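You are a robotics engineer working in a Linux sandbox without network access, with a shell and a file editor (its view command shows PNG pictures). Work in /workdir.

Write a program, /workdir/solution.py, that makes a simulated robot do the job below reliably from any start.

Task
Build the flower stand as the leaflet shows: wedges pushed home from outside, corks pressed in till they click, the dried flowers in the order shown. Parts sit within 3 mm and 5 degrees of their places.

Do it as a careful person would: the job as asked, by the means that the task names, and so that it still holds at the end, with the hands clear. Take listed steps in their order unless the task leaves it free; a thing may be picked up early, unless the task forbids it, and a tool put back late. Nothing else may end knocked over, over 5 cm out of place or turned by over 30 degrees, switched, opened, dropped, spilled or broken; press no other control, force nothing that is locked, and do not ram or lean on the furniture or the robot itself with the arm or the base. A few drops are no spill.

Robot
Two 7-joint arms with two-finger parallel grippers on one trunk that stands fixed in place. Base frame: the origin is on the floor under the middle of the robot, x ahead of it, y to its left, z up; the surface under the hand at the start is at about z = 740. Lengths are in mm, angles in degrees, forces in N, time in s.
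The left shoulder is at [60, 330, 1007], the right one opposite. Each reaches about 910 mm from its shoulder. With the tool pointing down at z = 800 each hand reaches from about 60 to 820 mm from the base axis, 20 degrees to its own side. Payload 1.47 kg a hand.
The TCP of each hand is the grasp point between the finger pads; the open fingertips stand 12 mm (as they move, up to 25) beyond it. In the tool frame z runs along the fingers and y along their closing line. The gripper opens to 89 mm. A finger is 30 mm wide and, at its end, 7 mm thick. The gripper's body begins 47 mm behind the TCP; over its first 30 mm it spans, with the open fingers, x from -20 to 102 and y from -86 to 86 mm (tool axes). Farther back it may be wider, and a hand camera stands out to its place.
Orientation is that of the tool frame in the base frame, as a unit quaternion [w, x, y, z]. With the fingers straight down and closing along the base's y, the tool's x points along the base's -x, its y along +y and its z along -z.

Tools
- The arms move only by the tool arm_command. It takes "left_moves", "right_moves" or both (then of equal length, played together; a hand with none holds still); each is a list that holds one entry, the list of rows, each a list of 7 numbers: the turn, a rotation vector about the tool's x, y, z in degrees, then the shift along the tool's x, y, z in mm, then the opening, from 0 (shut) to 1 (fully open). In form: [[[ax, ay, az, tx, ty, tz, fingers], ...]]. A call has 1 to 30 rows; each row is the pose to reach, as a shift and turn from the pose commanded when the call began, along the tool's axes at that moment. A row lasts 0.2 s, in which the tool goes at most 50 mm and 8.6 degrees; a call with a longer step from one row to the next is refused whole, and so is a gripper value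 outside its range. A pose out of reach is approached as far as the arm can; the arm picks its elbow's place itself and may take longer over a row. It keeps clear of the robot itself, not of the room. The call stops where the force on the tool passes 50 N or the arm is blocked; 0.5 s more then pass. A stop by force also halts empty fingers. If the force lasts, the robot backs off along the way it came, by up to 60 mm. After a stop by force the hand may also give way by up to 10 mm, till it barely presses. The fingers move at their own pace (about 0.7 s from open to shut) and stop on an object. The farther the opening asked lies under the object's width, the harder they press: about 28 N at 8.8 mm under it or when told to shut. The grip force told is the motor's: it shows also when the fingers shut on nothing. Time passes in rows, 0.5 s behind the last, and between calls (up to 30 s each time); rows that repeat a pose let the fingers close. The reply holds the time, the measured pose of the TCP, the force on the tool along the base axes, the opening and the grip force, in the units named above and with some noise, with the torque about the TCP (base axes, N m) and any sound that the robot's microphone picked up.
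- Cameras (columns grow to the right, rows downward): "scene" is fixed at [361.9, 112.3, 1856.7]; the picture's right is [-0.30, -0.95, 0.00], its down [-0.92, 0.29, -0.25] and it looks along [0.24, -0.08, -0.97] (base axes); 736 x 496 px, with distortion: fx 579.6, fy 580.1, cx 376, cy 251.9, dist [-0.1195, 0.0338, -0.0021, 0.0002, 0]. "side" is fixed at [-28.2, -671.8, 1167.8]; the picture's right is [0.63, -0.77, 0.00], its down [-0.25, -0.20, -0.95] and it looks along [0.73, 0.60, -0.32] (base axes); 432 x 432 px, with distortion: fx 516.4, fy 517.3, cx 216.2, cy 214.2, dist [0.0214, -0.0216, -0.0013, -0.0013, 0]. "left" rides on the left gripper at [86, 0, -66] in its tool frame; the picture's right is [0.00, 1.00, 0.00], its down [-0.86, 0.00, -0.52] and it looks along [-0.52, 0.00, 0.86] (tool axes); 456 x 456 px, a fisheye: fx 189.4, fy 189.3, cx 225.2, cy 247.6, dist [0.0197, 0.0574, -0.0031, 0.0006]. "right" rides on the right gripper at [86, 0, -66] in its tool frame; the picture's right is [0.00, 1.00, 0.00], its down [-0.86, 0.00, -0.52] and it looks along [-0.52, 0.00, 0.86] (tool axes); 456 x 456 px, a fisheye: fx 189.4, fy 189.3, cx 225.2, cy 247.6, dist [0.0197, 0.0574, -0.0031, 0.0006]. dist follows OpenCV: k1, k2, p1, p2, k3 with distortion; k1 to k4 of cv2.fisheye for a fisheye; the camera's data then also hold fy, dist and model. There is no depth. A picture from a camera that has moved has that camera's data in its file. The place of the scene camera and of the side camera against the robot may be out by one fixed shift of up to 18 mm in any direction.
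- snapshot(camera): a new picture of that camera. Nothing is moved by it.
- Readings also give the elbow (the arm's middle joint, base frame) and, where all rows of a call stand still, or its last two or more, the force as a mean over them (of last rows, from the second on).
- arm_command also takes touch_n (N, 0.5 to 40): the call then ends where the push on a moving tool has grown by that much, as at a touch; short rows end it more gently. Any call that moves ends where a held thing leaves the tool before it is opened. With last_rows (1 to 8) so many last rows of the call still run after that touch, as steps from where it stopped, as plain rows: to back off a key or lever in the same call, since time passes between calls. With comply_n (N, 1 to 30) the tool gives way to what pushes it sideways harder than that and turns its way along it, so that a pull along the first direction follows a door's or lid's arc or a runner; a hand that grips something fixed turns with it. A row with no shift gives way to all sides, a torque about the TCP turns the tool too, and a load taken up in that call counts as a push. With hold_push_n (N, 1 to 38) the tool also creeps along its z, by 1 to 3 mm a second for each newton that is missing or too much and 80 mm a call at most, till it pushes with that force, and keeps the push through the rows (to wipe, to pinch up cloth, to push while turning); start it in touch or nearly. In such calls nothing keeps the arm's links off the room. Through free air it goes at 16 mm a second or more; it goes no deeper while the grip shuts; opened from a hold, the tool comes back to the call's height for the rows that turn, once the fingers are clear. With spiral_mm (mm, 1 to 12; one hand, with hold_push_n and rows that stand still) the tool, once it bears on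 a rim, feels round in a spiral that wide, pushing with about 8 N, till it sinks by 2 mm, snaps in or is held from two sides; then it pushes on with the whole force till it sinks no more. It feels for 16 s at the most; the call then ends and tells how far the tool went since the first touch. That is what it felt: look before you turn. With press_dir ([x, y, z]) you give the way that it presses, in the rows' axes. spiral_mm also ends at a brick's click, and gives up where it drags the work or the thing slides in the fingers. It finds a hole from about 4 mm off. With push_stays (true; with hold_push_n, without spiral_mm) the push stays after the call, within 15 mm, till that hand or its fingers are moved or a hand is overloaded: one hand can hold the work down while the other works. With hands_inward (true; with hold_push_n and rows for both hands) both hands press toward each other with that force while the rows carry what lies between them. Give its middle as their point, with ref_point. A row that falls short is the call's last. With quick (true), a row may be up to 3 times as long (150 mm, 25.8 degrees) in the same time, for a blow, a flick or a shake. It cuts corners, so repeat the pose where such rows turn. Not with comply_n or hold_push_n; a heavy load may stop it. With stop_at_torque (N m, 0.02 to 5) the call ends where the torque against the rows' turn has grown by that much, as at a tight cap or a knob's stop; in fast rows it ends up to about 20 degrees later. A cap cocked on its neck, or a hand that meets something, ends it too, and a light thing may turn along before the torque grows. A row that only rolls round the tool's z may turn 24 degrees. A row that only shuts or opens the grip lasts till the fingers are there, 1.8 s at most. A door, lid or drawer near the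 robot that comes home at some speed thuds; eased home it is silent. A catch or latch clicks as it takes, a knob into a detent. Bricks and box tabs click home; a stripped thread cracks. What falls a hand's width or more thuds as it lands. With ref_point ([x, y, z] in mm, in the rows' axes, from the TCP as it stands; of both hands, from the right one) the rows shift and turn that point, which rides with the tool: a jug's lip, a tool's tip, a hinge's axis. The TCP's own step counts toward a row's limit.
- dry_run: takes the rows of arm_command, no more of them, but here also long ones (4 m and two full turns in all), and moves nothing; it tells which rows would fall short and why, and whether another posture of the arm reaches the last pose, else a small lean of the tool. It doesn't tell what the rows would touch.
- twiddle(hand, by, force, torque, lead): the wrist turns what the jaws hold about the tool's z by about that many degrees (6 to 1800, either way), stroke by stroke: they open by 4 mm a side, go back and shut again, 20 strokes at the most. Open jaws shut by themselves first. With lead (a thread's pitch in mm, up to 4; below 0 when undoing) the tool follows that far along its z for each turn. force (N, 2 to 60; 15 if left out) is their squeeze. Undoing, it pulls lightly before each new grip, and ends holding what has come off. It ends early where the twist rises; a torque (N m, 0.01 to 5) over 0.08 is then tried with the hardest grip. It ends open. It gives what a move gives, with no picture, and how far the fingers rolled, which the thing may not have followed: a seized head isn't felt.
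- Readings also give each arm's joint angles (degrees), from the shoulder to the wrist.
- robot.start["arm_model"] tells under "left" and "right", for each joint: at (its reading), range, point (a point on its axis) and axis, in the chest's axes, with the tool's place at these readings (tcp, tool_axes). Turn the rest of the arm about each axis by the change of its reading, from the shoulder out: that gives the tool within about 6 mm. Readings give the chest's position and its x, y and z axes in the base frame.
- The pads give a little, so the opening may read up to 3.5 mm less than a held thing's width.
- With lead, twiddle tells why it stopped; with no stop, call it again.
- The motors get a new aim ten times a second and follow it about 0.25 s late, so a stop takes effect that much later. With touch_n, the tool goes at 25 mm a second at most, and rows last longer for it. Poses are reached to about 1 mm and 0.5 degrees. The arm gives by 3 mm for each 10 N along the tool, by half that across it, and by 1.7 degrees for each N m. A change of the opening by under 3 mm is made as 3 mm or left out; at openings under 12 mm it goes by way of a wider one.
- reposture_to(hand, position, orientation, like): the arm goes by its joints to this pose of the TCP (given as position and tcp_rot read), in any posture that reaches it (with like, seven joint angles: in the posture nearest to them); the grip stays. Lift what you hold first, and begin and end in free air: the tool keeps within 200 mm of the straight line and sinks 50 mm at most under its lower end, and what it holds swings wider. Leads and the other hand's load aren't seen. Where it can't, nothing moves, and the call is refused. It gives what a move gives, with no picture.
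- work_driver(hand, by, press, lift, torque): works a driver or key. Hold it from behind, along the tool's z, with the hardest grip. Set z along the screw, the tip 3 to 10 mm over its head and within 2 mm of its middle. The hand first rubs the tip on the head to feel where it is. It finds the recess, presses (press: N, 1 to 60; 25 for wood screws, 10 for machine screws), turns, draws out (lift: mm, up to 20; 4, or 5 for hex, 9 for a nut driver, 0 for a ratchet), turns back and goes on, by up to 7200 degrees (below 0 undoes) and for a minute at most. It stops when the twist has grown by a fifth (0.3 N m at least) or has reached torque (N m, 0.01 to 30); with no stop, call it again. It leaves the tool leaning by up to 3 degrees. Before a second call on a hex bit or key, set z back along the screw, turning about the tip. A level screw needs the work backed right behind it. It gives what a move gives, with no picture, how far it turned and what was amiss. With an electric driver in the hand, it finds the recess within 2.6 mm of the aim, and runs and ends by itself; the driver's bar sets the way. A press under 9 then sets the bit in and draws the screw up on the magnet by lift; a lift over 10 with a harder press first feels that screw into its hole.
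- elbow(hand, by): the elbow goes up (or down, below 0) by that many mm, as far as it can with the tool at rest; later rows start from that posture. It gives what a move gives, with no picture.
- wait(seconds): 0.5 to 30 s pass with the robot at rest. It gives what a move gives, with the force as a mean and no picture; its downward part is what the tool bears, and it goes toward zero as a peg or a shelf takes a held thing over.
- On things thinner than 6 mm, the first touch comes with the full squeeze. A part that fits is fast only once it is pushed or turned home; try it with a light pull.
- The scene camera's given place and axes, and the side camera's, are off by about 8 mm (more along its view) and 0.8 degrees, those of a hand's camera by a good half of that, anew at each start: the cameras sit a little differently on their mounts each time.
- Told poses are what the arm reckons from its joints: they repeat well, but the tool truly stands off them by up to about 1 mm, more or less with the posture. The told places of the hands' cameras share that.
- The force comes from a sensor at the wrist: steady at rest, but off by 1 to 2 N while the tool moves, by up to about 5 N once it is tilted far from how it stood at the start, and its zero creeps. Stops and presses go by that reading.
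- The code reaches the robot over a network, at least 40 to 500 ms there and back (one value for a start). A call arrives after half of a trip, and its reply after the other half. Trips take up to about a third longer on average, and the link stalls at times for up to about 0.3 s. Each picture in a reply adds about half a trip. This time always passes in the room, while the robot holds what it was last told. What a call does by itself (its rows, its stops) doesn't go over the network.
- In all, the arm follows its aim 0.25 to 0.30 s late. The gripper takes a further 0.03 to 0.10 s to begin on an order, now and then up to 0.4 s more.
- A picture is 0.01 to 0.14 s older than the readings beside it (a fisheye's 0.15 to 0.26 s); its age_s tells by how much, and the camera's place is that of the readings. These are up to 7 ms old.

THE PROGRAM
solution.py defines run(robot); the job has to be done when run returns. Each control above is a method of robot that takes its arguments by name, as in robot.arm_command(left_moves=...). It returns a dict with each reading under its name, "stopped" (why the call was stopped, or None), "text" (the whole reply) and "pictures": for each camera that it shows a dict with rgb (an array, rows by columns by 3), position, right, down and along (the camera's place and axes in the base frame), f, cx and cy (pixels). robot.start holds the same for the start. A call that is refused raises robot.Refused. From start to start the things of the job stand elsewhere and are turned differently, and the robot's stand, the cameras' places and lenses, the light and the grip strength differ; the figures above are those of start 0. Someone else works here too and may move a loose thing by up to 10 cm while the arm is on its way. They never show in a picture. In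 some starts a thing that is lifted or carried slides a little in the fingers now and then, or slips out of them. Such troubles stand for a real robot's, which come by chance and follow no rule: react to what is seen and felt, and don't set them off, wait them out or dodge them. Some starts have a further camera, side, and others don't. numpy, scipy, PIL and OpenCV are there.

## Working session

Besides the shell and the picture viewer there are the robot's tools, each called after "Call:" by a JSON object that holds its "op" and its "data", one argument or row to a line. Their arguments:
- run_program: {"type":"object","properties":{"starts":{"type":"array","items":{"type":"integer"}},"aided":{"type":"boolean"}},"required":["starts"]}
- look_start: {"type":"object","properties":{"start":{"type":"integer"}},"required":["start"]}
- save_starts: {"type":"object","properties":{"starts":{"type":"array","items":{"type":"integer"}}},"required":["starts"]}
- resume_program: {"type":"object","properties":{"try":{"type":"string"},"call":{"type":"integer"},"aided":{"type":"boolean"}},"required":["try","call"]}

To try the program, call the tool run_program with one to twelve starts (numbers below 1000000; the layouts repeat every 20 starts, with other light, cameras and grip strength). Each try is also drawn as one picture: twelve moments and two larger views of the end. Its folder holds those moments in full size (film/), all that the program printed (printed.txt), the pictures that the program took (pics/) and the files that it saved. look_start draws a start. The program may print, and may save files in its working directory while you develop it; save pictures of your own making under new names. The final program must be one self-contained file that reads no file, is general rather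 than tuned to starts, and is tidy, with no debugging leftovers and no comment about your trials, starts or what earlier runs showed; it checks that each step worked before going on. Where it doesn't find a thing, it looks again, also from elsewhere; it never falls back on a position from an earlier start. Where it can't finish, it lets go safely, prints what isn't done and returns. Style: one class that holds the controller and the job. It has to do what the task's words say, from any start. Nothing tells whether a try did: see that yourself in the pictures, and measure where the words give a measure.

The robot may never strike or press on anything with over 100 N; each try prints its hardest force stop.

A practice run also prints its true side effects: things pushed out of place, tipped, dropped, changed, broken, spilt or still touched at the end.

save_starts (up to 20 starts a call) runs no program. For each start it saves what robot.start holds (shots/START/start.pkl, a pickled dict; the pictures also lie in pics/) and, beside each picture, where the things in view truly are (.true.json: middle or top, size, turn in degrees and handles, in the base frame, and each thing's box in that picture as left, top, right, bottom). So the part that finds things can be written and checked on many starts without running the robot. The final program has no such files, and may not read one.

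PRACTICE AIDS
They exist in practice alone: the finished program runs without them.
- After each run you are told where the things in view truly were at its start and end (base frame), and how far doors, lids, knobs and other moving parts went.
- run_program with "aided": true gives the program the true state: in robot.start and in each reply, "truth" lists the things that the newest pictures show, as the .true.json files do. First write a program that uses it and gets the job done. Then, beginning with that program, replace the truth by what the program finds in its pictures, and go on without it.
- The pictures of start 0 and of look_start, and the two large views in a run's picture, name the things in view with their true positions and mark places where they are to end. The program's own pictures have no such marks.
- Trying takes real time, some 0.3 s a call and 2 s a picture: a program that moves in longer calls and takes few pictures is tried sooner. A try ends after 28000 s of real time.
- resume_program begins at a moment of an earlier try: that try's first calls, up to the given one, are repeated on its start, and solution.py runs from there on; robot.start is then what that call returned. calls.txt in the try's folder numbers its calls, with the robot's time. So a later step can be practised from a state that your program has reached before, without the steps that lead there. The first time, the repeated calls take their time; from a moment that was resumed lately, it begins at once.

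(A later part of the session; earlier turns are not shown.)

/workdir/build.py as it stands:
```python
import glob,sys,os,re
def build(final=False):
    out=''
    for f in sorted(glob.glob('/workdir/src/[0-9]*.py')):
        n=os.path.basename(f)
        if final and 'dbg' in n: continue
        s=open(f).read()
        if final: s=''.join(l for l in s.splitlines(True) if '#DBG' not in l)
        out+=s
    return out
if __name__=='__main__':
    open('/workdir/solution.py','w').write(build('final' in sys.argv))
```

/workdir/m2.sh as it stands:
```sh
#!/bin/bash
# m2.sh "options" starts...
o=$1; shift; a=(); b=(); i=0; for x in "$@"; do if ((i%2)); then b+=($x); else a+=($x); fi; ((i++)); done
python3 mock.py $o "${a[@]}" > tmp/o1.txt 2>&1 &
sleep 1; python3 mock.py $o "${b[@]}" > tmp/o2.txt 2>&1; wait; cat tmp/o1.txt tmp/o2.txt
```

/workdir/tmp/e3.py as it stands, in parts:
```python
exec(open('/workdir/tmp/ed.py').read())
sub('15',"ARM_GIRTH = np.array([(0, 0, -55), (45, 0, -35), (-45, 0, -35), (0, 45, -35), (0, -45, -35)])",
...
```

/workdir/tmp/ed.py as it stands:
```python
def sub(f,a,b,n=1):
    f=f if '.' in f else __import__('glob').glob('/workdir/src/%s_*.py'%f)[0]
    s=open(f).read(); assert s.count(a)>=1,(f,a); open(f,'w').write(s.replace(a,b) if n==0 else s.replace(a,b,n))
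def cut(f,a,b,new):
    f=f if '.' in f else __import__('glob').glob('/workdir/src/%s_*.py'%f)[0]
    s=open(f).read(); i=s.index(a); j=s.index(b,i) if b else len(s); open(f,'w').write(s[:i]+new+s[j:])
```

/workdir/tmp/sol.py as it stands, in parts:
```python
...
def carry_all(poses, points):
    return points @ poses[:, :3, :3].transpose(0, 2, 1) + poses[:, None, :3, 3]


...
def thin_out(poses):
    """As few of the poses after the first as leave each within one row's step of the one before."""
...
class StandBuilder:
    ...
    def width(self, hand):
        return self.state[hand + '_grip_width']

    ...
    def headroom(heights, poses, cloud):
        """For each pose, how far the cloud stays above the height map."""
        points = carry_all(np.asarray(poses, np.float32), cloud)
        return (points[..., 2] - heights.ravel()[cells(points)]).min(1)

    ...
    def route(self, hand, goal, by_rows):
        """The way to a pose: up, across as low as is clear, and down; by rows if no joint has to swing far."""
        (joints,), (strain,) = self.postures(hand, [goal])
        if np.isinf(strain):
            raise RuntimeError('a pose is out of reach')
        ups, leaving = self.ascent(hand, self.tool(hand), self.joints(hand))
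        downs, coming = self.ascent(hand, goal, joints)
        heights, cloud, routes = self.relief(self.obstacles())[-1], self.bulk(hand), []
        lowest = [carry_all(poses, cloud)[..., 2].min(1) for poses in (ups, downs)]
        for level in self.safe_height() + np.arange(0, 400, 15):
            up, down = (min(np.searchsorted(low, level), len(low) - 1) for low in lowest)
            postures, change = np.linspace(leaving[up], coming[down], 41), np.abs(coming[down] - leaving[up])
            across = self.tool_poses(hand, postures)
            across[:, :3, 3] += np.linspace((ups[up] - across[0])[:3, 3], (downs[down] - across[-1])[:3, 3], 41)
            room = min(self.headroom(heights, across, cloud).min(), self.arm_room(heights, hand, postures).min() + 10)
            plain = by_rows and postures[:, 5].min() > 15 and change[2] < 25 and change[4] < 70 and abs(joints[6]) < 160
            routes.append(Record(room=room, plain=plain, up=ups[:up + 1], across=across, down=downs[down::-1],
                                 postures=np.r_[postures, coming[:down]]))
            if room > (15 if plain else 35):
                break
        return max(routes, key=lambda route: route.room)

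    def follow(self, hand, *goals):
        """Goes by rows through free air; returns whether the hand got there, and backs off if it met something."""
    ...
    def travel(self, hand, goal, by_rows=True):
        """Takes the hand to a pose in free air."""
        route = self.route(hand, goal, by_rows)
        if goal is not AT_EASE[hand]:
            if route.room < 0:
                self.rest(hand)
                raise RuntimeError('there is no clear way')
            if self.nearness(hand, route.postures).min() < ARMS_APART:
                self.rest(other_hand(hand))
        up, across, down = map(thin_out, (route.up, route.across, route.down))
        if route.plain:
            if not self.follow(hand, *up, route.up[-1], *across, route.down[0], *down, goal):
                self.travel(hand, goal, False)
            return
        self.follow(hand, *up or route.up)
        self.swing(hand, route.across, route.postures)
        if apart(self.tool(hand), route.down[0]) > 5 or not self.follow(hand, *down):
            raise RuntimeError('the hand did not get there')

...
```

```bash
cd /workdir; grep -n -A10 "^def thin_out" src/*.py; cat > tmp/e4.py <<'EOF'
exec(open('/workdir/tmp/ed.py').read())
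sub('32',"""                                 postures=np.r_[postures, coming[:down]]))""","""                                 postures=np.r_[postures, coming[:down]], cramped=cramped))""")
sub('32',"""        lowest = [carry_all(poses, cloud)""","""        cramped = self.headroom(heights, ups, cloud).min() < 0
        lowest = [carry_all(poses, cloud)""")
sub('32','''        """Takes the hand to a pose in free air."""''','''        """Takes the hand to a pose in free air; where things stand close, it rises before the fingers open wider."""''')
sub('32',"""        up, across, down = map(thin_out""","""        if route.cramped and self.openings[hand] > self.width(hand) + 4:
            opening, self.openings[hand] = self.openings[hand], self.width(hand)
            self.follow(hand, *thin_out(route.up))
            self.openings[hand], route.up = opening, route.up[-1:]
        up, across, down = map(thin_out""")
EOF
python3 tmp/e4.py; python3 build.py; time ./m2.sh fast 9 12 2>&1 | cut -c1-400 | grep -v "^ *$"
```

```text
src/00_head.py:97:def thin_out(poses):
src/00_head.py-98-    """As few of the poses after the first as leave each within one row's step of the one before."""
src/00_head.py-99-    kept = [poses[0]]
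src/00_head.py-100-    for place, after in zip(poses[1:], poses[2:]):
src/00_head.py-101-        if apart(kept[-1], after) > 43 or norm(turn_between(kept[-1], after)) > 7.7:
src/00_head.py-102-            kept.append(place)
src/00_head.py-103-    return [*kept[1:], *poses[1:][-1:]]
src/00_head.py-104-
src/00_head.py-105-
src/00_head.py-106-def other_hand(hand):
src/00_head.py-107-    return HANDS[hand == 'left']
The flower stand is built.
== 9: sim 1438s cpu 131 real 153 calls 566 missing [] out [-0.3, -0.3] parks 8
    362 HIT gripper/table [721. 141. 767.] | 418 OPEN HIT gripper/table | 418 HIT gripper/table [ 771. -309.  767.] | 488 OPEN HIT gripper/table | 488 HIT gripper/table [711.  47. 767.] | 1148 HIT gripper/table [713.  51. 765.]
The flower stand is built.
== 12: sim 1403s cpu 120 real 142 calls 554 missing [] out [-0.1, -0.3] parks 7
real	2m33.739s
user	4m43.562s
sys	0m8.636s
```

```bash
cd /workdir; grep -ho " w -[0-9.]*" runs/01[234]*/log.txt | sort | uniq -c | head -3; grep -ho " w 0\.[0-9]*" runs/014*/log.txt | sort | uniq -c | head -3; cat > tmp/e5.py <<'EOF'
exec(open('/workdir/tmp/ed.py').read())
sub('32',"self.openings[hand], self.width(hand)\n            self.follow","self.openings[hand], max(self.width(hand), 0)\n            self.follow")
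EOF
python3 tmp/e5.py; python3 build.py; python3 tmp/lint.py; time ./m2.sh "" 10 17 2>&1 | cut -c1-400 | grep -v "^ *$"
```

```text
    289  w 0.0
once: ['run', '__init__']
2278 lines
The flower stand is built.
== 10: sim 1004s cpu 113 real 147 calls 415 missing [] out [0.2, -0.1] parks 1
    163 spiral post | 305 HIT pushes stand [648. -70. 862.] | 406 HIT pushes stand [519. 198. 864.] | 416 HIT pushes stand [528. 182. 864.]
    888.2 the sign is not where it was
The flower stand is built.
== 17: sim 1197s cpu 131 real 171 calls 489 missing [] out [0.3, -0.1] parks 1
    215 HIT load/plinth [626. -48. 846.]
    215.8 the post is not in its seat | 1077.9 the sign is not where it was
real	2m52.845s
user	5m15.106s
sys	0m1.194s
```

```bash
cd /workdir; ./lg.py m 17 195 250 j | cut -c1-240
```

```text
197 #77 r r5 [708.3 77.1 815.6] l45 J [14 62 17 60 37 47 -92] T None w 20.0
203 #78 r r25 [668.8 10.1 907.9] l44 J [14 48 4 67 44 69 -5] T None w 20.0
208 #79 r r24 [625.6 -48.2 870.9] l45 J [16 45 -5 76 49 78 59] T None w 20.0
#80Lr  k11 slid 0.60 0.62 [0.2 -0.6 0.1] [0. -0.7 0.]
 sight 0.73 0.70 moved 0.7 plin 0.78/141 post 0.00/2 post 0.60/74
 sight plinth (557.9 59.9 751.4) y-66 t0L ERR[-0.8 -0.2 0.4 y0 t0] | post (616.3 -28.2 827.2) y-66 t0L ERR[-0.2 -0.6 1.6 y0 t0]
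211 #81 r r3 [626.2 -47.7 863.2] l45 J [15 46 -5 75 49 78 58] T None w 20.0
212 #82 r r5 t5 [626.1 -47.6 861.4] l45 J [15 46 -5 75 49 78 58] T None w 20.0 force changed: load/plinth
214 #83 r r5 t7 [626.3 -47.8 845.7] l45 J [15 47 -5 76 49 77 57] T None w 20.0 force changed: seat
 lowered post left 4.7 [0. 0. 0.]
 MOCK HIT load/plinth [626. -48. 846.]
 MOCK OPEN HIT gripper/post
 MOCK HIT gripper/post [626. -48. 846.]
216 #84 r r7 [643.6 -86.4 888.1] l45 J [12 46 -6 70 47 84 59] T None w 30.0
#85Lr  k12 sight 0.36 0.32 0.09 moved 1.1 plin 0.52/146 post 0.08/85 post 0.31/29
 sight plinth (557.8 60.9 751.3) y-66 t0L ERR[-0.8 0.8 0.3 y0 t0] | post (531.6 163.2 800.4) y-66 t0L ERR[-1.5 0.7 0.7 y1 t0]
 check post 0.08/0.85
 SETBACK the post is not in its seat
221 #86 r r15 [601.8 -53. 904.8] l25 J [43 20 -20 110 37 36 117] T None w 89.0
#87Lr 227 #88 r r21 [594. -25.7 901.4] l13 J [36 25 -11 97 19 50 52] T None w 89.0
232 #89 r r20 [601.7 -39.2 907.6] l0 J [30 31 -3 84 2 65 -13] T None w 89.0
#90Lr 238 #91 r r24 [588.3 -15.9 904.9] l25 J [29 23 8 103 -34 46 -101] T None w 89.0
#92Lr  k13 tray parts tray [0.45] [0.5 -0.4 0.]
 search post 143 135 [659.7 -52.8 795.7] fill 0.97 edges 0.61 False
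 inspect post (659.7 -52.8 795.7) y-66 t0 ERR[0.0 0.3 1.7 y-0 t0]
 PLAN post right seat 1 cost 2.9 grasp 18 [660. -53. 796.]
245 #93 r r22 [639.6 -61.9 897.2] l6 J [30 34 -5 83 -2 60 -10] T None w 34.0
```

```bash
cd /workdir; cp -r src src_bak10; python3 build.py; python3 -c "import ast;ast.parse(open('solution.py').read())"
```

```text
(no output)
```

Call:
{"op": "run_program", "data": {
  "starts": [141,143,145,148,149,150,151,152,153,154,157,160],
  "aided": true
}}

```text
start 141: the program ran to its end; ended at 1412 s after 597 calls; force stops 0; side effects: none; picture: runs/016_start141/film.png
truly, at the start (base frame, mm): stand plinth middle [657.0, 78.0, 751.0], turned 172.0 degrees; slate sign middle [500.0, -220.0, 763.0], turned -90.0 degrees; stepped post middle [520.0, 154.0, 748.0], turned -27.0 degrees; stepped post middle [578.0, 268.0, 802.0], turned 123.0 degrees; dark rail middle [560.0, 451.0, 761.0], turned 7.0 degrees; pale rail middle [569.0, 367.0, 761.0], turned 7.0 degrees; wedge middle [594.0, -178.0, 758.0], turned -75.0 degrees; wedge middle [630.0, -357.0, 750.0], turned 36.0 degrees; glass tube middle [657.0, -85.0, 786.0], turned -173.0 degrees; glass tube middle [555.0, -409.0, 752.0], turned 177.0 degrees; glass tube middle [635.0, -248.0, 794.0], turned -90.0 degrees; glass tube middle [458.0, -177.0, 786.0], turned 74.0 degrees; lavender stem middle [701.0, -247.0, 830.0], turned -90.0 degrees; billy button stem middle [701.0, -135.0, 819.0], turned -90.0 degrees; globe amaranth stem middle [701.0, -303.0, 820.0], turned -90.0 degrees; bunny tail stem middle [701.0, -191.0, 826.0], turned -90.0 degrees
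truly, at the end (base frame, mm): stand plinth middle [530.0, 76.0, 751.0], turned -62.0 degrees; slate sign middle [497.0, 59.0, 767.0], turned -62.0 degrees; stepped post middle [497.0, 176.0, 800.0], turned 118.0 degrees; stepped post middle [595.0, -7.0, 800.0], turned 118.0 degrees; dark rail middle [546.0, 85.0, 787.0], turned 118.0 degrees; pale rail middle [546.0, 85.0, 825.0], turned 118.0 degrees; wedge middle [496.0, 179.0, 840.0], turned 118.0 degrees; wedge middle [597.0, -10.0, 840.0], turned -62.0 degrees; glass tube middle [514.0, 144.0, 808.0], turned -154.0 degrees; glass tube middle [556.0, 65.0, 808.0], turned -48.0 degrees; glass tube middle [577.0, 28.0, 808.0], turned -133.0 degrees; glass tube middle [536.0, 105.0, 808.0], turned 145.0 degrees; lavender stem middle [515.0, 145.0, 848.0], turned 171.0 degrees; billy button stem middle [535.0, 105.0, 837.0], turned -32.0 degrees; globe amaranth stem middle [556.0, 65.0, 838.0], turned -65.0 degrees; bunny tail stem middle [577.0, 28.0, 844.0], turned -53.0 degrees
The flower stand is built.
t 1411.8 setbacks 2

start 143: the program ran to its end; ended at 1164 s after 485 calls; force stops 0; side effects: none; picture: runs/016_start143/film.png
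truly, at the start (base frame, mm): stand plinth middle [622.0, -47.0, 751.0], turned -3.0 degrees; slate sign middle [500.0, -370.0, 763.0], turned -90.0 degrees; stepped post middle [628.0, 161.0, 802.0], turned 160.0 degrees; stepped post middle [528.0, 67.0, 794.0], turned 131.0 degrees; dark rail middle [581.0, 312.0, 761.0], turned 7.0 degrees; pale rail middle [592.0, 228.0, 761.0], turned 7.0 degrees; wedge middle [453.0, -269.0, 745.0], turned 59.0 degrees; wedge middle [466.0, -316.0, 757.0], turned 162.0 degrees; glass tube middle [698.0, -237.0, 786.0], turned -180.0 degrees; glass tube middle [521.0, -288.0, 794.0], turned 121.0 degrees; glass tube middle [535.0, -348.0, 794.0], turned 146.0 degrees; glass tube middle [660.0, -489.0, 794.0], turned 26.0 degrees; lavender stem middle [702.0, -396.0, 830.0], turned -90.0 degrees; billy button stem middle [701.0, -284.0, 819.0], turned -90.0 degrees; globe amaranth stem middle [701.0, -452.0, 820.0], turned -90.0 degrees; bunny tail stem middle [702.0, -340.0, 826.0], turned -90.0 degrees
truly, at the end (base frame, mm): stand plinth middle [523.0, -75.0, 751.0], turned -81.0 degrees; slate sign middle [485.0, -81.0, 767.0], turned 98.0 degrees; stepped post middle [525.0, 30.0, 800.0], turned 99.0 degrees; stepped post middle [556.0, -175.0, 800.0], turned 99.0 degrees; dark rail middle [540.0, -73.0, 787.0], turned -81.0 degrees; pale rail middle [541.0, -73.0, 825.0], turned -81.0 degrees; wedge middle [557.0, -178.0, 840.0], turned -82.0 degrees; wedge middle [524.0, 33.0, 840.0], turned 99.0 degrees; glass tube middle [550.0, -139.0, 808.0], turned 176.0 degrees; glass tube middle [544.0, -95.0, 808.0], turned 71.0 degrees; glass tube middle [537.0, -52.0, 808.0], turned 172.0 degrees; glass tube middle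 [531.0, -8.0, 808.0], turned 58.0 degrees; lavender stem middle [531.0, -6.0, 848.0], turned 20.0 degrees; billy button stem middle [537.0, -52.0, 837.0], turned 87.0 degrees; globe amaranth stem middle [543.0, -95.0, 838.0], turned 1.0 degrees; bunny tail stem middle [550.0, -138.0, 844.0], turned -35.0 degrees
The flower stand is built.
t 1164.1 setbacks 2

start 145: the program ran to its end; ended at 1434 s after 555 calls; force stops 0; side effects: none; picture: runs/016_start145/film.png
truly, at the start (base frame, mm): stand plinth middle [567.0, 72.0, 751.0], turned 30.0 degrees; slate sign middle [500.0, -220.0, 763.0], turned -90.0 degrees; stepped post middle [551.0, 257.0, 802.0], turned 118.0 degrees; stepped post middle [667.0, 313.0, 802.0], turned -10.0 degrees; dark rail middle [641.0, 462.0, 761.0], turned 11.0 degrees; pale rail middle [658.0, 379.0, 761.0], turned 11.0 degrees; wedge middle [747.0, -160.0, 750.0], turned 138.0 degrees; wedge middle [591.0, -359.0, 743.0], turned -21.0 degrees; glass tube middle [679.0, -409.0, 753.0], turned 180.0 degrees; glass tube middle [736.0, -408.0, 753.0], turned -176.0 degrees; glass tube middle [729.0, -87.0, 786.0], turned -4.0 degrees; glass tube middle [635.0, -304.0, 794.0], turned -90.0 degrees; lavender stem middle [701.0, -246.0, 830.0], turned -90.0 degrees; billy button stem middle [701.0, -134.0, 819.0], turned -90.0 degrees; globe amaranth stem middle [701.0, -302.0, 820.0], turned -90.0 degrees; bunny tail stem middle [701.0, -190.0, 826.0], turned -90.0 degrees
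truly, at the end (base frame, mm): stand plinth middle [548.0, 66.0, 751.0], turned -54.0 degrees; slate sign middle [517.0, 45.0, 767.0], turned -54.0 degrees; stepped post middle [502.0, 161.0, 800.0], turned 126.0 degrees; stepped post middle [623.0, -8.0, 800.0], turned -54.0 degrees; dark rail middle [563.0, 76.0, 787.0], turned -54.0 degrees; pale rail middle [563.0, 76.0, 825.0], turned -54.0 degrees; wedge middle [625.0, -11.0, 840.0], turned -54.0 degrees; wedge middle [500.0, 163.0, 840.0], turned 126.0 degrees; glass tube middle [551.0, 95.0, 808.0], turned 44.0 degrees; glass tube middle [602.0, 23.0, 808.0], turned -60.0 degrees; glass tube middle [525.0, 130.0, 808.0], turned 43.0 degrees; glass tube middle [576.0, 59.0, 808.0], turned -40.0 degrees; lavender stem middle [526.0, 130.0, 848.0], turned -62.0 degrees; billy button stem middle [550.0, 94.0, 837.0], turned -74.0 degrees; globe amaranth stem middle [576.0, 59.0, 838.0], turned -74.0 degrees; bunny tail stem middle [602.0, 23.0, 844.0], turned -23.0 degrees
The flower stand is built.
t 1433.7 setbacks 0

start 148: the program ran to its end; ended at 1178 s after 468 calls; force stops 0; side effects: none; picture: runs/016_start148/film.png
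truly, at the start (base frame, mm): stand plinth middle [569.0, 44.0, 751.0], turned -154.0 degrees; slate sign middle [500.0, -220.0, 763.0], turned -90.0 degrees; stepped post middle [488.0, 258.0, 802.0], turned 151.0 degrees; stepped post middle [542.0, 253.0, 802.0], turned -179.0 degrees; dark rail middle [562.0, 458.0, 761.0], turned 1.0 degrees; pale rail middle [563.0, 373.0, 761.0], turned 1.0 degrees; wedge middle [461.0, -182.0, 755.0], turned 167.0 degrees; wedge middle [501.0, -358.0, 743.0], turned -159.0 degrees; glass tube middle [592.0, -110.0, 794.0], turned 69.0 degrees; glass tube middle [722.0, -88.0, 786.0], turned 31.0 degrees; glass tube middle [549.0, -86.0, 786.0], turned -96.0 degrees; glass tube middle [744.0, -306.0, 786.0], turned -163.0 degrees; lavender stem middle [702.0, -246.0, 830.0], turned -90.0 degrees; billy button stem middle [701.0, -134.0, 819.0], turned -90.0 degrees; globe amaranth stem middle [701.0, -302.0, 820.0], turned -90.0 degrees; bunny tail stem middle [701.0, -190.0, 826.0], turned -90.0 degrees
truly, at the end (base frame, mm): stand plinth middle [511.0, 48.0, 751.0], turned -77.0 degrees; slate sign middle [473.0, 40.0, 767.0], turned -77.0 degrees; stepped post middle [552.0, -50.0, 800.0], turned 103.0 degrees; stepped post middle [505.0, 153.0, 800.0], turned -77.0 degrees; dark rail middle [528.0, 52.0, 787.0], turned 103.0 degrees; pale rail middle [528.0, 52.0, 825.0], turned 103.0 degrees; wedge middle [553.0, -52.0, 840.0], turned -78.0 degrees; wedge middle [504.0, 156.0, 840.0], turned 103.0 degrees; glass tube middle [533.0, 30.0, 808.0], turned -2.0 degrees; glass tube middle [524.0, 73.0, 808.0], turned 73.0 degrees; glass tube middle [543.0, -13.0, 808.0], turned 89.0 degrees; glass tube middle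 [513.0, 116.0, 808.0], turned -70.0 degrees; lavender stem middle [514.0, 116.0, 848.0], turned -152.0 degrees; billy button stem middle [525.0, 73.0, 837.0], turned -58.0 degrees; globe amaranth stem middle [534.0, 30.0, 838.0], turned -8.0 degrees; bunny tail stem middle [544.0, -13.0, 844.0], turned -116.0 degrees
The flower stand is built.
t 1177.6 setbacks 2

start 149: the program ran to its end; ended at 1798 s after 765 calls; force stops 0; side effects: none; picture: runs/016_start149/film.png
truly, at the start (base frame, mm): stand plinth middle [561.0, 39.0, 751.0], turned 108.0 degrees; slate sign middle [500.0, -270.0, 763.0], turned -90.0 degrees; stepped post middle [723.0, 205.0, 794.0], turned 5.0 degrees; stepped post middle [590.0, 218.0, 802.0], turned -93.0 degrees; dark rail middle [555.0, 405.0, 761.0], turned 3.0 degrees; pale rail middle [559.0, 320.0, 761.0], turned 3.0 degrees; wedge middle [673.0, -300.0, 758.0], turned 89.0 degrees; wedge middle [455.0, -391.0, 743.0], turned 109.0 degrees; glass tube middle [482.0, -101.0, 753.0], turned 13.0 degrees; glass tube middle [699.0, -104.0, 753.0], turned -15.0 degrees; glass tube middle [596.0, -178.0, 794.0], turned 92.0 degrees; glass tube middle [659.0, -404.0, 786.0], turned -18.0 degrees; lavender stem middle [702.0, -296.0, 830.0], turned -90.0 degrees; billy button stem middle [701.0, -184.0, 819.0], turned -90.0 degrees; globe amaranth stem middle [701.0, -352.0, 820.0], turned -90.0 degrees; bunny tail stem middle [702.0, -240.0, 826.0], turned -90.0 degrees
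truly, at the end (base frame, mm): stand plinth middle [529.0, 58.0, 751.0], turned -55.0 degrees; slate sign middle [498.0, 36.0, 767.0], turned -55.0 degrees; stepped post middle [603.0, -17.0, 800.0], turned 125.0 degrees; stepped post middle [484.0, 153.0, 800.0], turned 125.0 degrees; dark rail middle [544.0, 68.0, 787.0], turned -55.0 degrees; pale rail middle [544.0, 68.0, 825.0], turned -55.0 degrees; wedge middle [481.0, 155.0, 840.0], turned 125.0 degrees; wedge middle [605.0, -20.0, 840.0], turned -54.0 degrees; glass tube middle [505.0, 121.0, 808.0], turned 31.0 degrees; glass tube middle [582.0, 14.0, 808.0], turned -71.0 degrees; glass tube middle [532.0, 86.0, 808.0], turned 26.0 degrees; glass tube middle [557.0, 50.0, 808.0], turned 114.0 degrees; lavender stem middle [505.0, 121.0, 848.0], turned 157.0 degrees; billy button stem middle [532.0, 86.0, 837.0], turned -49.0 degrees; globe amaranth stem middle [557.0, 50.0, 838.0], turned 133.0 degrees; bunny tail stem middle [581.0, 14.0, 844.0], turned 27.0 degrees
The flower stand is built.
t 1798.0 setbacks 1

start 150: the program ran to its end; ended at 947 s after 427 calls; force stops 0; side effects: none; picture: runs/016_start150/film.png
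truly, at the start (base frame, mm): stand plinth middle [681.0, 54.0, 751.0], turned 111.0 degrees; slate sign middle [550.0, -220.0, 763.0], turned -90.0 degrees; stepped post middle [536.0, 256.0, 802.0], turned -70.0 degrees; stepped post middle [614.0, 273.0, 802.0], turned -73.0 degrees; dark rail middle [622.0, 444.0, 761.0], turned -6.0 degrees; pale rail middle [612.0, 359.0, 761.0], turned -6.0 degrees; wedge middle [568.0, -157.0, 758.0], turned 63.0 degrees; wedge middle [711.0, -352.0, 750.0], turned -155.0 degrees; glass tube middle [522.0, -134.0, 794.0], turned -8.0 degrees; glass tube middle [685.0, -192.0, 794.0], turned -90.0 degrees; glass tube middle [685.0, -248.0, 794.0], turned -90.0 degrees; glass tube middle [791.0, -349.0, 786.0], turned 4.0 degrees; lavender stem middle [751.0, -247.0, 830.0], turned -90.0 degrees; billy button stem middle [751.0, -135.0, 819.0], turned -90.0 degrees; globe amaranth stem middle [751.0, -303.0, 820.0], turned -90.0 degrees; bunny tail stem middle [751.0, -191.0, 826.0], turned -90.0 degrees
truly, at the end (base frame, mm): stand plinth middle [556.0, 51.0, 751.0], turned -60.0 degrees; slate sign middle [524.0, 31.0, 767.0], turned -60.0 degrees; stepped post middle [624.0, -30.0, 800.0], turned 120.0 degrees; stepped post middle [520.0, 150.0, 800.0], turned -60.0 degrees; dark rail middle [573.0, 60.0, 787.0], turned -60.0 degrees; pale rail middle [573.0, 59.0, 825.0], turned -60.0 degrees; wedge middle [519.0, 152.0, 840.0], turned 120.0 degrees; wedge middle [626.0, -33.0, 840.0], turned -60.0 degrees; glass tube middle [584.0, 41.0, 808.0], turned 10.0 degrees; glass tube middle [562.0, 78.0, 808.0], turned -4.0 degrees; glass tube middle [606.0, 2.0, 808.0], turned -103.0 degrees; glass tube middle [540.0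, 116.0, 808.0], turned 51.0 degrees; lavender stem middle [540.0, 116.0, 848.0], turned -93.0 degrees; billy button stem middle [562.0, 78.0, 837.0], turned -30.0 degrees; globe amaranth stem middle [584.0, 40.0, 838.0], turned -46.0 degrees; bunny tail stem middle [606.0, 2.0, 844.0], turned -30.0 degrees
The flower stand is built.
t 947.1 setbacks 0

start 151: the program ran to its end; ended at 1096 s after 475 calls; force stops 0; side effects: none; picture: runs/016_start151/film.png
truly, at the start (base frame, mm): stand plinth middle [673.0, 58.0, 751.0], turned -161.0 degrees; slate sign middle [500.0, -220.0, 763.0], turned -90.0 degrees; stepped post middle [718.0, 206.0, 794.0], turned -122.0 degrees; stepped post middle [639.0, 270.0, 802.0], turned 147.0 degrees; dark rail middle [590.0, 455.0, 761.0], turned 7.0 degrees; pale rail middle [601.0, 371.0, 761.0], turned 7.0 degrees; wedge middle [458.0, -159.0, 755.0], turned 23.0 degrees; wedge middle [455.0, -317.0, 754.0], turned -32.0 degrees; glass tube middle [691.0, -51.0, 753.0], turned 178.0 degrees; glass tube middle [635.0, -192.0, 794.0], turned -90.0 degrees; glass tube middle [598.0, -292.0, 794.0], turned 93.0 degrees; glass tube middle [577.0, -352.0, 786.0], turned -80.0 degrees; lavender stem middle [701.0, -247.0, 830.0], turned -90.0 degrees; billy button stem middle [701.0, -135.0, 819.0], turned -90.0 degrees; globe amaranth stem middle [701.0, -303.0, 820.0], turned -90.0 degrees; bunny tail stem middle [701.0, -191.0, 826.0], turned -90.0 degrees
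truly, at the end (base frame, mm): stand plinth middle [538.0, 75.0, 751.0], turned -53.0 degrees; slate sign middle [507.0, 52.0, 767.0], turned -54.0 degrees; stepped post middle [490.0, 169.0, 800.0], turned -53.0 degrees; stepped post middle [614.0, 2.0, 800.0], turned -53.0 degrees; dark rail middle [552.0, 85.0, 787.0], turned -54.0 degrees; pale rail middle [553.0, 85.0, 825.0], turned -53.0 degrees; wedge middle [617.0, -1.0, 840.0], turned -53.0 degrees; wedge middle [489.0, 171.0, 840.0], turned 127.0 degrees; glass tube middle [514.0, 138.0, 808.0], turned 44.0 degrees; glass tube middle [540.0, 103.0, 808.0], turned -65.0 degrees; glass tube middle [566.0, 67.0, 808.0], turned 140.0 degrees; glass tube middle [592.0, 32.0, 808.0], turned -11.0 degrees; lavender stem middle [515.0, 137.0, 848.0], turned -131.0 degrees; billy button stem middle [540.0, 102.0, 837.0], turned -43.0 degrees; globe amaranth stem middle [566.0, 67.0, 838.0], turned -68.0 degrees; bunny tail stem middle [591.0, 32.0, 844.0], turned -66.0 degrees
The flower stand is built.
t 1096.2 setbacks 0

start 152: the program ran to its end; ended at 1411 s after 591 calls; force stops 0; side effects: none; picture: runs/016_start152/film.png
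truly, at the start (base frame, mm): stand plinth middle [661.0, -113.0, 751.0], turned 167.0 degrees; slate sign middle [500.0, -370.0, 763.0], turned -90.0 degrees; stepped post middle [626.0, -4.0, 760.0], turned 79.0 degrees; stepped post middle [528.0, 0.0, 748.0], turned 166.0 degrees; dark rail middle [611.0, 287.0, 761.0], turned 3.0 degrees; pale rail middle [614.0, 202.0, 761.0], turned 3.0 degrees; wedge middle [449.0, -356.0, 743.0], turned -55.0 degrees; wedge middle [446.0, -489.0, 743.0], turned 61.0 degrees; glass tube middle [742.0, -362.0, 786.0], turned 166.0 degrees; glass tube middle [752.0, -552.0, 753.0], turned -160.0 degrees; glass tube middle [625.0, -189.0, 763.0], turned 122.0 degrees; glass tube middle [536.0, -504.0, 786.0], turned 41.0 degrees; lavender stem middle [702.0, -396.0, 830.0], turned -90.0 degrees; billy button stem middle [701.0, -284.0, 819.0], turned -90.0 degrees; globe amaranth stem middle [701.0, -452.0, 820.0], turned -90.0 degrees; bunny tail stem middle [702.0, -340.0, 826.0], turned -90.0 degrees
truly, at the end (base frame, mm): stand plinth middle [532.0, -92.0, 751.0], turned -76.0 degrees; slate sign middle [495.0, -101.0, 767.0], turned 104.0 degrees; stepped post middle [575.0, -189.0, 800.0], turned -76.0 degrees; stepped post middle [525.0, 13.0, 800.0], turned 104.0 degrees; dark rail middle [550.0, -88.0, 787.0], turned -76.0 degrees; pale rail middle [550.0, -88.0, 825.0], turned -76.0 degrees; wedge middle [525.0, 16.0, 840.0], turned 104.0 degrees; wedge middle [575.0, -192.0, 840.0], turned -76.0 degrees; glass tube middle [566.0, -152.0, 808.0], turned -104.0 degrees; glass tube middle [534.0, -24.0, 808.0], turned 151.0 degrees; glass tube middle [545.0, -66.0, 808.0], turned -36.0 degrees; glass tube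 middle [555.0, -109.0, 808.0], turned 97.0 degrees; lavender stem middle [533.0, -24.0, 848.0], turned 179.0 degrees; billy button stem middle [545.0, -66.0, 837.0], turned 4.0 degrees; globe amaranth stem middle [555.0, -110.0, 838.0], turned -81.0 degrees; bunny tail stem middle [566.0, -151.0, 844.0], turned -71.0 degrees
The flower stand is built.
t 1411.3 setbacks 0

start 153: the program ran to its end; ended at 1177 s after 497 calls; force stops 0; side effects: none; picture: runs/016_start153/film.png
truly, at the start (base frame, mm): stand plinth middle [642.0, -78.0, 751.0], turned 51.0 degrees; slate sign middle [500.0, -370.0, 763.0], turned -90.0 degrees; stepped post middle [531.0, 151.0, 803.0], turned -92.0 degrees; stepped post middle [703.0, 168.0, 802.0], turned 117.0 degrees; dark rail middle [601.0, 314.0, 761.0], turned -2.0 degrees; pale rail middle [598.0, 229.0, 761.0], turned -2.0 degrees; wedge middle [528.0, -303.0, 758.0], turned 74.0 degrees; wedge middle [456.0, -504.0, 750.0], turned -8.0 degrees; glass tube middle [612.0, -547.0, 752.0], turned -4.0 degrees; glass tube middle [739.0, -236.0, 786.0], turned -176.0 degrees; glass tube middle [720.0, -188.0, 752.0], turned 177.0 degrees; glass tube middle [528.0, -204.0, 753.0], turned -169.0 degrees; lavender stem middle [701.0, -397.0, 830.0], turned -90.0 degrees; billy button stem middle [701.0, -285.0, 819.0], turned -90.0 degrees; globe amaranth stem middle [701.0, -453.0, 820.0], turned -90.0 degrees; bunny tail stem middle [701.0, -341.0, 826.0], turned -90.0 degrees
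truly, at the end (base frame, mm): stand plinth middle [556.0, -48.0, 751.0], turned -47.0 degrees; slate sign middle [527.0, -74.0, 767.0], turned 133.0 degrees; stepped post middle [498.0, 40.0, 800.0], turned 133.0 degrees; stepped post middle [640.0, -112.0, 800.0], turned 133.0 degrees; dark rail middle [569.0, -36.0, 787.0], turned -47.0 degrees; pale rail middle [569.0, -36.0, 825.0], turned -47.0 degrees; wedge middle [496.0, 43.0, 840.0], turned 133.0 degrees; wedge middle [642.0, -114.0, 840.0], turned -47.0 degrees; glass tube middle [585.0, -53.0, 808.0], turned 177.0 degrees; glass tube middle [615.0, -84.0, 808.0], turned -154.0 degrees; glass tube middle [525.0, 13.0, 808.0], turned -34.0 degrees; glass tube middle [555.0, -20.0, 808.0], turned -179.0 degrees; lavender stem middle [523.0, 13.0, 848.0], turned -171.0 degrees; billy button stem middle [555.0, -20.0, 837.0], turned 60.0 degrees; globe amaranth stem middle [585.0, -53.0, 838.0], turned -52.0 degrees; bunny tail stem middle [615.0, -84.0, 844.0], turned -46.0 degrees
The flower stand is built.
t 1177.2 setbacks 0

start 154: the program ran to its end; ended at 1173 s after 492 calls; force stops 0; side effects: none; picture: runs/016_start154/film.png
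truly, at the start (base frame, mm): stand plinth middle [612.0, 89.0, 751.0], turned 87.0 degrees; slate sign middle [500.0, -220.0, 763.0], turned -90.0 degrees; stepped post middle [539.0, 336.0, 802.0], turned 81.0 degrees; stepped post middle [691.0, 190.0, 748.0], turned 135.0 degrees; dark rail middle [591.0, 470.0, 761.0], turned -7.0 degrees; pale rail middle [581.0, 386.0, 761.0], turned -7.0 degrees; wedge middle [459.0, -284.0, 755.0], turned 29.0 degrees; wedge middle [466.0, -354.0, 750.0], turned 143.0 degrees; glass tube middle [599.0, -185.0, 794.0], turned 132.0 degrees; glass tube middle [532.0, -181.0, 794.0], turned -96.0 degrees; glass tube middle [560.0, -354.0, 786.0], turned -40.0 degrees; glass tube middle [635.0, -304.0, 794.0], turned -90.0 degrees; lavender stem middle [702.0, -246.0, 830.0], turned -90.0 degrees; billy button stem middle [701.0, -134.0, 819.0], turned -90.0 degrees; globe amaranth stem middle [701.0, -302.0, 820.0], turned -90.0 degrees; bunny tail stem middle [701.0, -190.0, 826.0], turned -90.0 degrees
truly, at the end (base frame, mm): stand plinth middle [530.0, 81.0, 751.0], turned -62.0 degrees; slate sign middle [497.0, 63.0, 767.0], turned -62.0 degrees; stepped post middle [595.0, -3.0, 800.0], turned 118.0 degrees; stepped post middle [497.0, 181.0, 800.0], turned 118.0 degrees; dark rail middle [546.0, 89.0, 787.0], turned -62.0 degrees; pale rail middle [546.0, 89.0, 825.0], turned -62.0 degrees; wedge middle [496.0, 184.0, 840.0], turned 118.0 degrees; wedge middle [597.0, -5.0, 840.0], turned -62.0 degrees; glass tube middle [516.0, 148.0, 808.0], turned 172.0 degrees; glass tube middle [557.0, 71.0, 808.0], turned -37.0 degrees; glass tube middle [536.0, 108.0, 808.0], turned 83.0 degrees; glass tube middle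 [577.0, 31.0, 808.0], turned -113.0 degrees; lavender stem middle [517.0, 148.0, 848.0], turned -167.0 degrees; billy button stem middle [536.0, 108.0, 837.0], turned -29.0 degrees; globe amaranth stem middle [557.0, 71.0, 838.0], turned -72.0 degrees; bunny tail stem middle [577.0, 32.0, 844.0], turned -34.0 degrees
The flower stand is built.
t 1173.1 setbacks 3

start 157: the program ran to its end; ended at 906 s after 358 calls; force stops 0; side effects: stand tube1 broken; stand tube3 broken; picture: runs/016_start157/film.png
truly, at the start (base frame, mm): stand plinth middle [651.0, 73.0, 751.0], turned 17.0 degrees; slate sign middle [550.0, -220.0, 763.0], turned -90.0 degrees; stepped post middle [857.0, 255.0, 748.0], turned -1.0 degrees; stepped post middle [670.0, 261.0, 802.0], turned 159.0 degrees; dark rail middle [650.0, 425.0, 761.0], turned 0.0 degrees; pale rail middle [650.0, 340.0, 761.0], turned 0.0 degrees; wedge middle [706.0, -91.0, 750.0], turned 175.0 degrees; wedge middle [574.0, -237.0, 758.0], turned -94.0 degrees; glass tube middle [601.0, -88.0, 786.0], turned 131.0 degrees; glass tube middle [540.0, -85.0, 786.0], turned -165.0 degrees; glass tube middle [791.0, -344.0, 786.0], turned -93.0 degrees; glass tube middle [667.0, -397.0, 752.0], turned -4.0 degrees; lavender stem middle [752.0, -246.0, 830.0], turned -90.0 degrees; billy button stem middle [751.0, -134.0, 819.0], turned -90.0 degrees; globe amaranth stem middle [751.0, -302.0, 820.0], turned -90.0 degrees; bunny tail stem middle [751.0, -190.0, 826.0], turned -90.0 degrees
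truly, at the end (base frame, mm): stand plinth middle [578.0, 72.0, 751.0], turned -57.0 degrees; slate sign middle [522.0, -359.0, 788.0], turned 170.0 degrees; stepped post middle [650.0, -5.0, 800.0], turned -56.0 degrees; stepped post middle [536.0, 169.0, 800.0], turned 123.0 degrees; dark rail middle [594.0, 82.0, 787.0], turned -57.0 degrees; pale rail middle [593.0, 82.0, 825.0], turned -57.0 degrees; wedge middle [535.0, 171.0, 840.0], turned 123.0 degrees; wedge middle [535.0, -357.0, 782.0], turned -74.0 degrees; glass tube middle [602.0, -86.0, 786.0], turned 136.0 degrees; glass tube middle [-7329.0, 21735.0, -59985.0], turned 45.0 degrees; glass tube middle [791.0, -344.0, 786.0], turned -93.0 degrees; glass tube middle [-7353.0, 23708.0, -60007.0], turned -103.0 degrees; lavender stem middle [506.0, -544.0, 834.0], turned 160.0 degrees; billy button stem middle [617.0, -537.0, 825.0], turned -163.0 degrees; globe amaranth stem middle [450.0, -544.0, 823.0], turned -156.0 degrees; bunny tail stem middle [561.0, -541.0, 831.0], turned 110.0 degrees
Not done: wedge, tube, cork, lavender, billy button, globe amaranth, bunny tail, sign (tube, tube, wedge not found).
t 906.1 setbacks 4

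start 160: the program ran to its end; ended at 1215 s after 493 calls; force stops 0; side effects: none; picture: runs/016_start160/film.png
truly, at the start (base frame, mm): stand plinth middle [575.0, 46.0, 751.0], turned 174.0 degrees; slate sign middle [500.0, -270.0, 763.0], turned -90.0 degrees; stepped post middle [601.0, 281.0, 802.0], turned -136.0 degrees; stepped post middle [739.0, 157.0, 794.0], turned -156.0 degrees; dark rail middle [669.0, 417.0, 761.0], turned -19.0 degrees; pale rail middle [641.0, 337.0, 761.0], turned -19.0 degrees; wedge middle [500.0, -188.0, 758.0], turned 90.0 degrees; wedge middle [457.0, -296.0, 750.0], turned 78.0 degrees; glass tube middle [779.0, -112.0, 752.0], turned 127.0 degrees; glass tube middle [458.0, -356.0, 786.0], turned 140.0 degrees; glass tube middle [529.0, -336.0, 794.0], turned 39.0 degrees; glass tube middle [530.0, -444.0, 753.0], turned 178.0 degrees; lavender stem middle [702.0, -296.0, 830.0], turned -90.0 degrees; billy button stem middle [701.0, -184.0, 819.0], turned -90.0 degrees; globe amaranth stem middle [701.0, -352.0, 820.0], turned -90.0 degrees; bunny tail stem middle [702.0, -240.0, 826.0], turned -90.0 degrees
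truly, at the end (base frame, mm): stand plinth middle [525.0, 23.0, 751.0], turned -78.0 degrees; slate sign middle [488.0, 14.0, 767.0], turned -78.0 degrees; stepped post middle [564.0, -75.0, 800.0], turned -78.0 degrees; stepped post middle [521.0, 128.0, 800.0], turned 102.0 degrees; dark rail middle [543.0, 26.0, 787.0], turned -78.0 degrees; pale rail middle [543.0, 26.0, 825.0], turned -78.0 degrees; wedge middle [520.0, 131.0, 840.0], turned 102.0 degrees; wedge middle [565.0, -78.0, 840.0], turned -78.0 degrees; glass tube middle [557.0, -39.0, 808.0], turned 66.0 degrees; glass tube middle [529.0, 90.0, 808.0], turned 121.0 degrees; glass tube middle [547.0, 4.0, 808.0], turned 38.0 degrees; glass tube middle [538.0, 47.0, 808.0], turned 53.0 degrees; lavender stem middle [530.0, 91.0, 848.0], turned -93.0 degrees; billy button stem middle [538.0, 46.0, 837.0], turned -39.0 degrees; globe amaranth stem middle [547.0, 4.0, 838.0], turned -42.0 degrees; bunny tail stem middle [557.0, -38.0, 844.0], turned -34.0 degrees
The flower stand is built.
t 1215.2 setbacks 1
```

```bash
cd /workdir; grep SETBACK runs/016_start*/log.txt | cut -c1-200; grep -n "stopped\|REFUSED" runs/016_start157/log.txt | cut -c1-260 | tail -30
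```

```text
runs/016_start141/log.txt: 512.8 SETBACK the wedge slipped out of the fingers
runs/016_start141/log.txt:1070.7 SETBACK the cork slipped out of the fingers
runs/016_start143/log.txt: 813.5 SETBACK the cork did not click
runs/016_start143/log.txt: 829.1 SETBACK the cork did not click
runs/016_start148/log.txt: 304.7 SETBACK the wedge is not in its seat
runs/016_start148/log.txt: 555.1 SETBACK the tube is not where it was
runs/016_start149/log.txt: 412.7 SETBACK the bunny tail is not where it was
runs/016_start154/log.txt:  94.4 SETBACK the post slipped out of the fingers
runs/016_start154/log.txt: 121.5 SETBACK the post slipped out of the fingers
runs/016_start154/log.txt: 280.4 SETBACK the dark rail slipped out of the fingers
runs/016_start157/log.txt: 368.4 SETBACK the wedge slipped out of the fingers
runs/016_start157/log.txt: 402.6 SETBACK the fingers missed the wedge
runs/016_start157/log.txt: 446.4 SETBACK the wedge slipped out of the fingers
runs/016_start157/log.txt: 889.1 SETBACK tube, tube, wedge not found
runs/016_start160/log.txt: 579.8 SETBACK the tube is not where it was
105:  90.4    #43 l rows5 touch_n=5 [546.6  60.9 854.9] lean 1 J [ 27  23   2 106  -1  51 -43] F [-0.1, 0.0, 0.6] T [0.05, -0.02, 0.01] w 16.0 stopped in row 5 (left hand): the force on the tool changed by as much as was asked; the commanded pose now li 
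139: 140.1    #60 l rows7 touch_n=3 [702.7 117.  771.6] lean 30 J [ -9  54  28  81  11  43 -87] F [0.2, 0.0, 0.0] T [-0.04, -0.02, 0.02] w 30.0 stopped in row 7 (left hand): the force on the tool changed by as much as was asked; the commanded pose now li 
177: 194.0    #87 r rows5 touch_n=5 [638.1  15.2 843.8] lean 45 J [ 50  57 -11  60 -36  76 -66] F [0.6, -0.1, -0.2] T [-0.05, 0.0, -0.03] w 20.0 stopped in row 5 (right hand): the force on the tool changed by as much as was asked; the commanded pose now l 
207: 232.2    #103 l rows14 touch_n=5 [589.9  88.7 804.3] lean 15 J [ -1  29  25 114  -6  26 -32] F [0.1, -0.3, 1.0] T [0.01, -0.03, 0.02] w 48.0 stopped in row 14 (left hand): the force on the tool changed by as much as was asked; the commanded pose now l 
237: 257.8    #119 l rows7 touch_n=5 [589.4  87.7 842. ] lean 15 J [  5  24  18 114   3  31 -38] F [0.4, 0.0, 0.0] T [-0.07, 0.0, -0.04] w 48.0 stopped in row 7 (left hand): the force on the tool changed by as much as was asked; the commanded pose now li 
285: 328.9    #146 r rows10 touch_n=2.5 [508.5 210.1 868.6] lean 1 J [ 56  58 -14  47  12  76 103] F [-0.3, 0.4, 0.5] T [-0.08, -0.02, 0.0] w 6.0 stopped in row 7 (right hand): the force on the tool changed by as much as was asked; the commanded pose now l 
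325: 366.7    #163 r rows4 [ 571.9 -255.9  900.9] lean 0 J [ 37  15 -31 112   9  56  96] F [0.1, -0.2, -0.3] T [0.02, 0.02, 0.0] w 0.0 stopped in row 4 (right hand): the held thing left the tool; the commanded pose is now the measured one thud
349: 396.9    #177 r rows14 touch_n=3 [ 577.7 -203.1  775.5] lean 12 J [  -7   37   23  100  -13   58 -158] F [0.1, -0.3, 0.0] T [0.04, -0.01, 0.0] w 49.6 stopped in row 14 (right hand): the force on the tool changed by as much as was asked; the commanded pose
350: 398.4    #178 r rows2 touch_n=2 [ 577.7 -203.1  775.5] lean 12 J [  -7   37   23  100  -13   58 -158] F [-0.1, -0.2, 0.2] T [0.01, -0.01, 0.01] w 49.6 stopped in row 2 (right hand): the force on the tool changed by as much as was asked; the commanded pose
376: 444.8    #194 r rows13 [ 535.1 -369.6  842.4] lean 1 J [ 19  12 -24 125   8  44  57] F [-0.1, -0.4, -0.4] T [0.05, -0.01, 0.0] w 0.0 stopped in row 1 (right hand): the held thing left the tool; the commanded pose is now the measured one 
```

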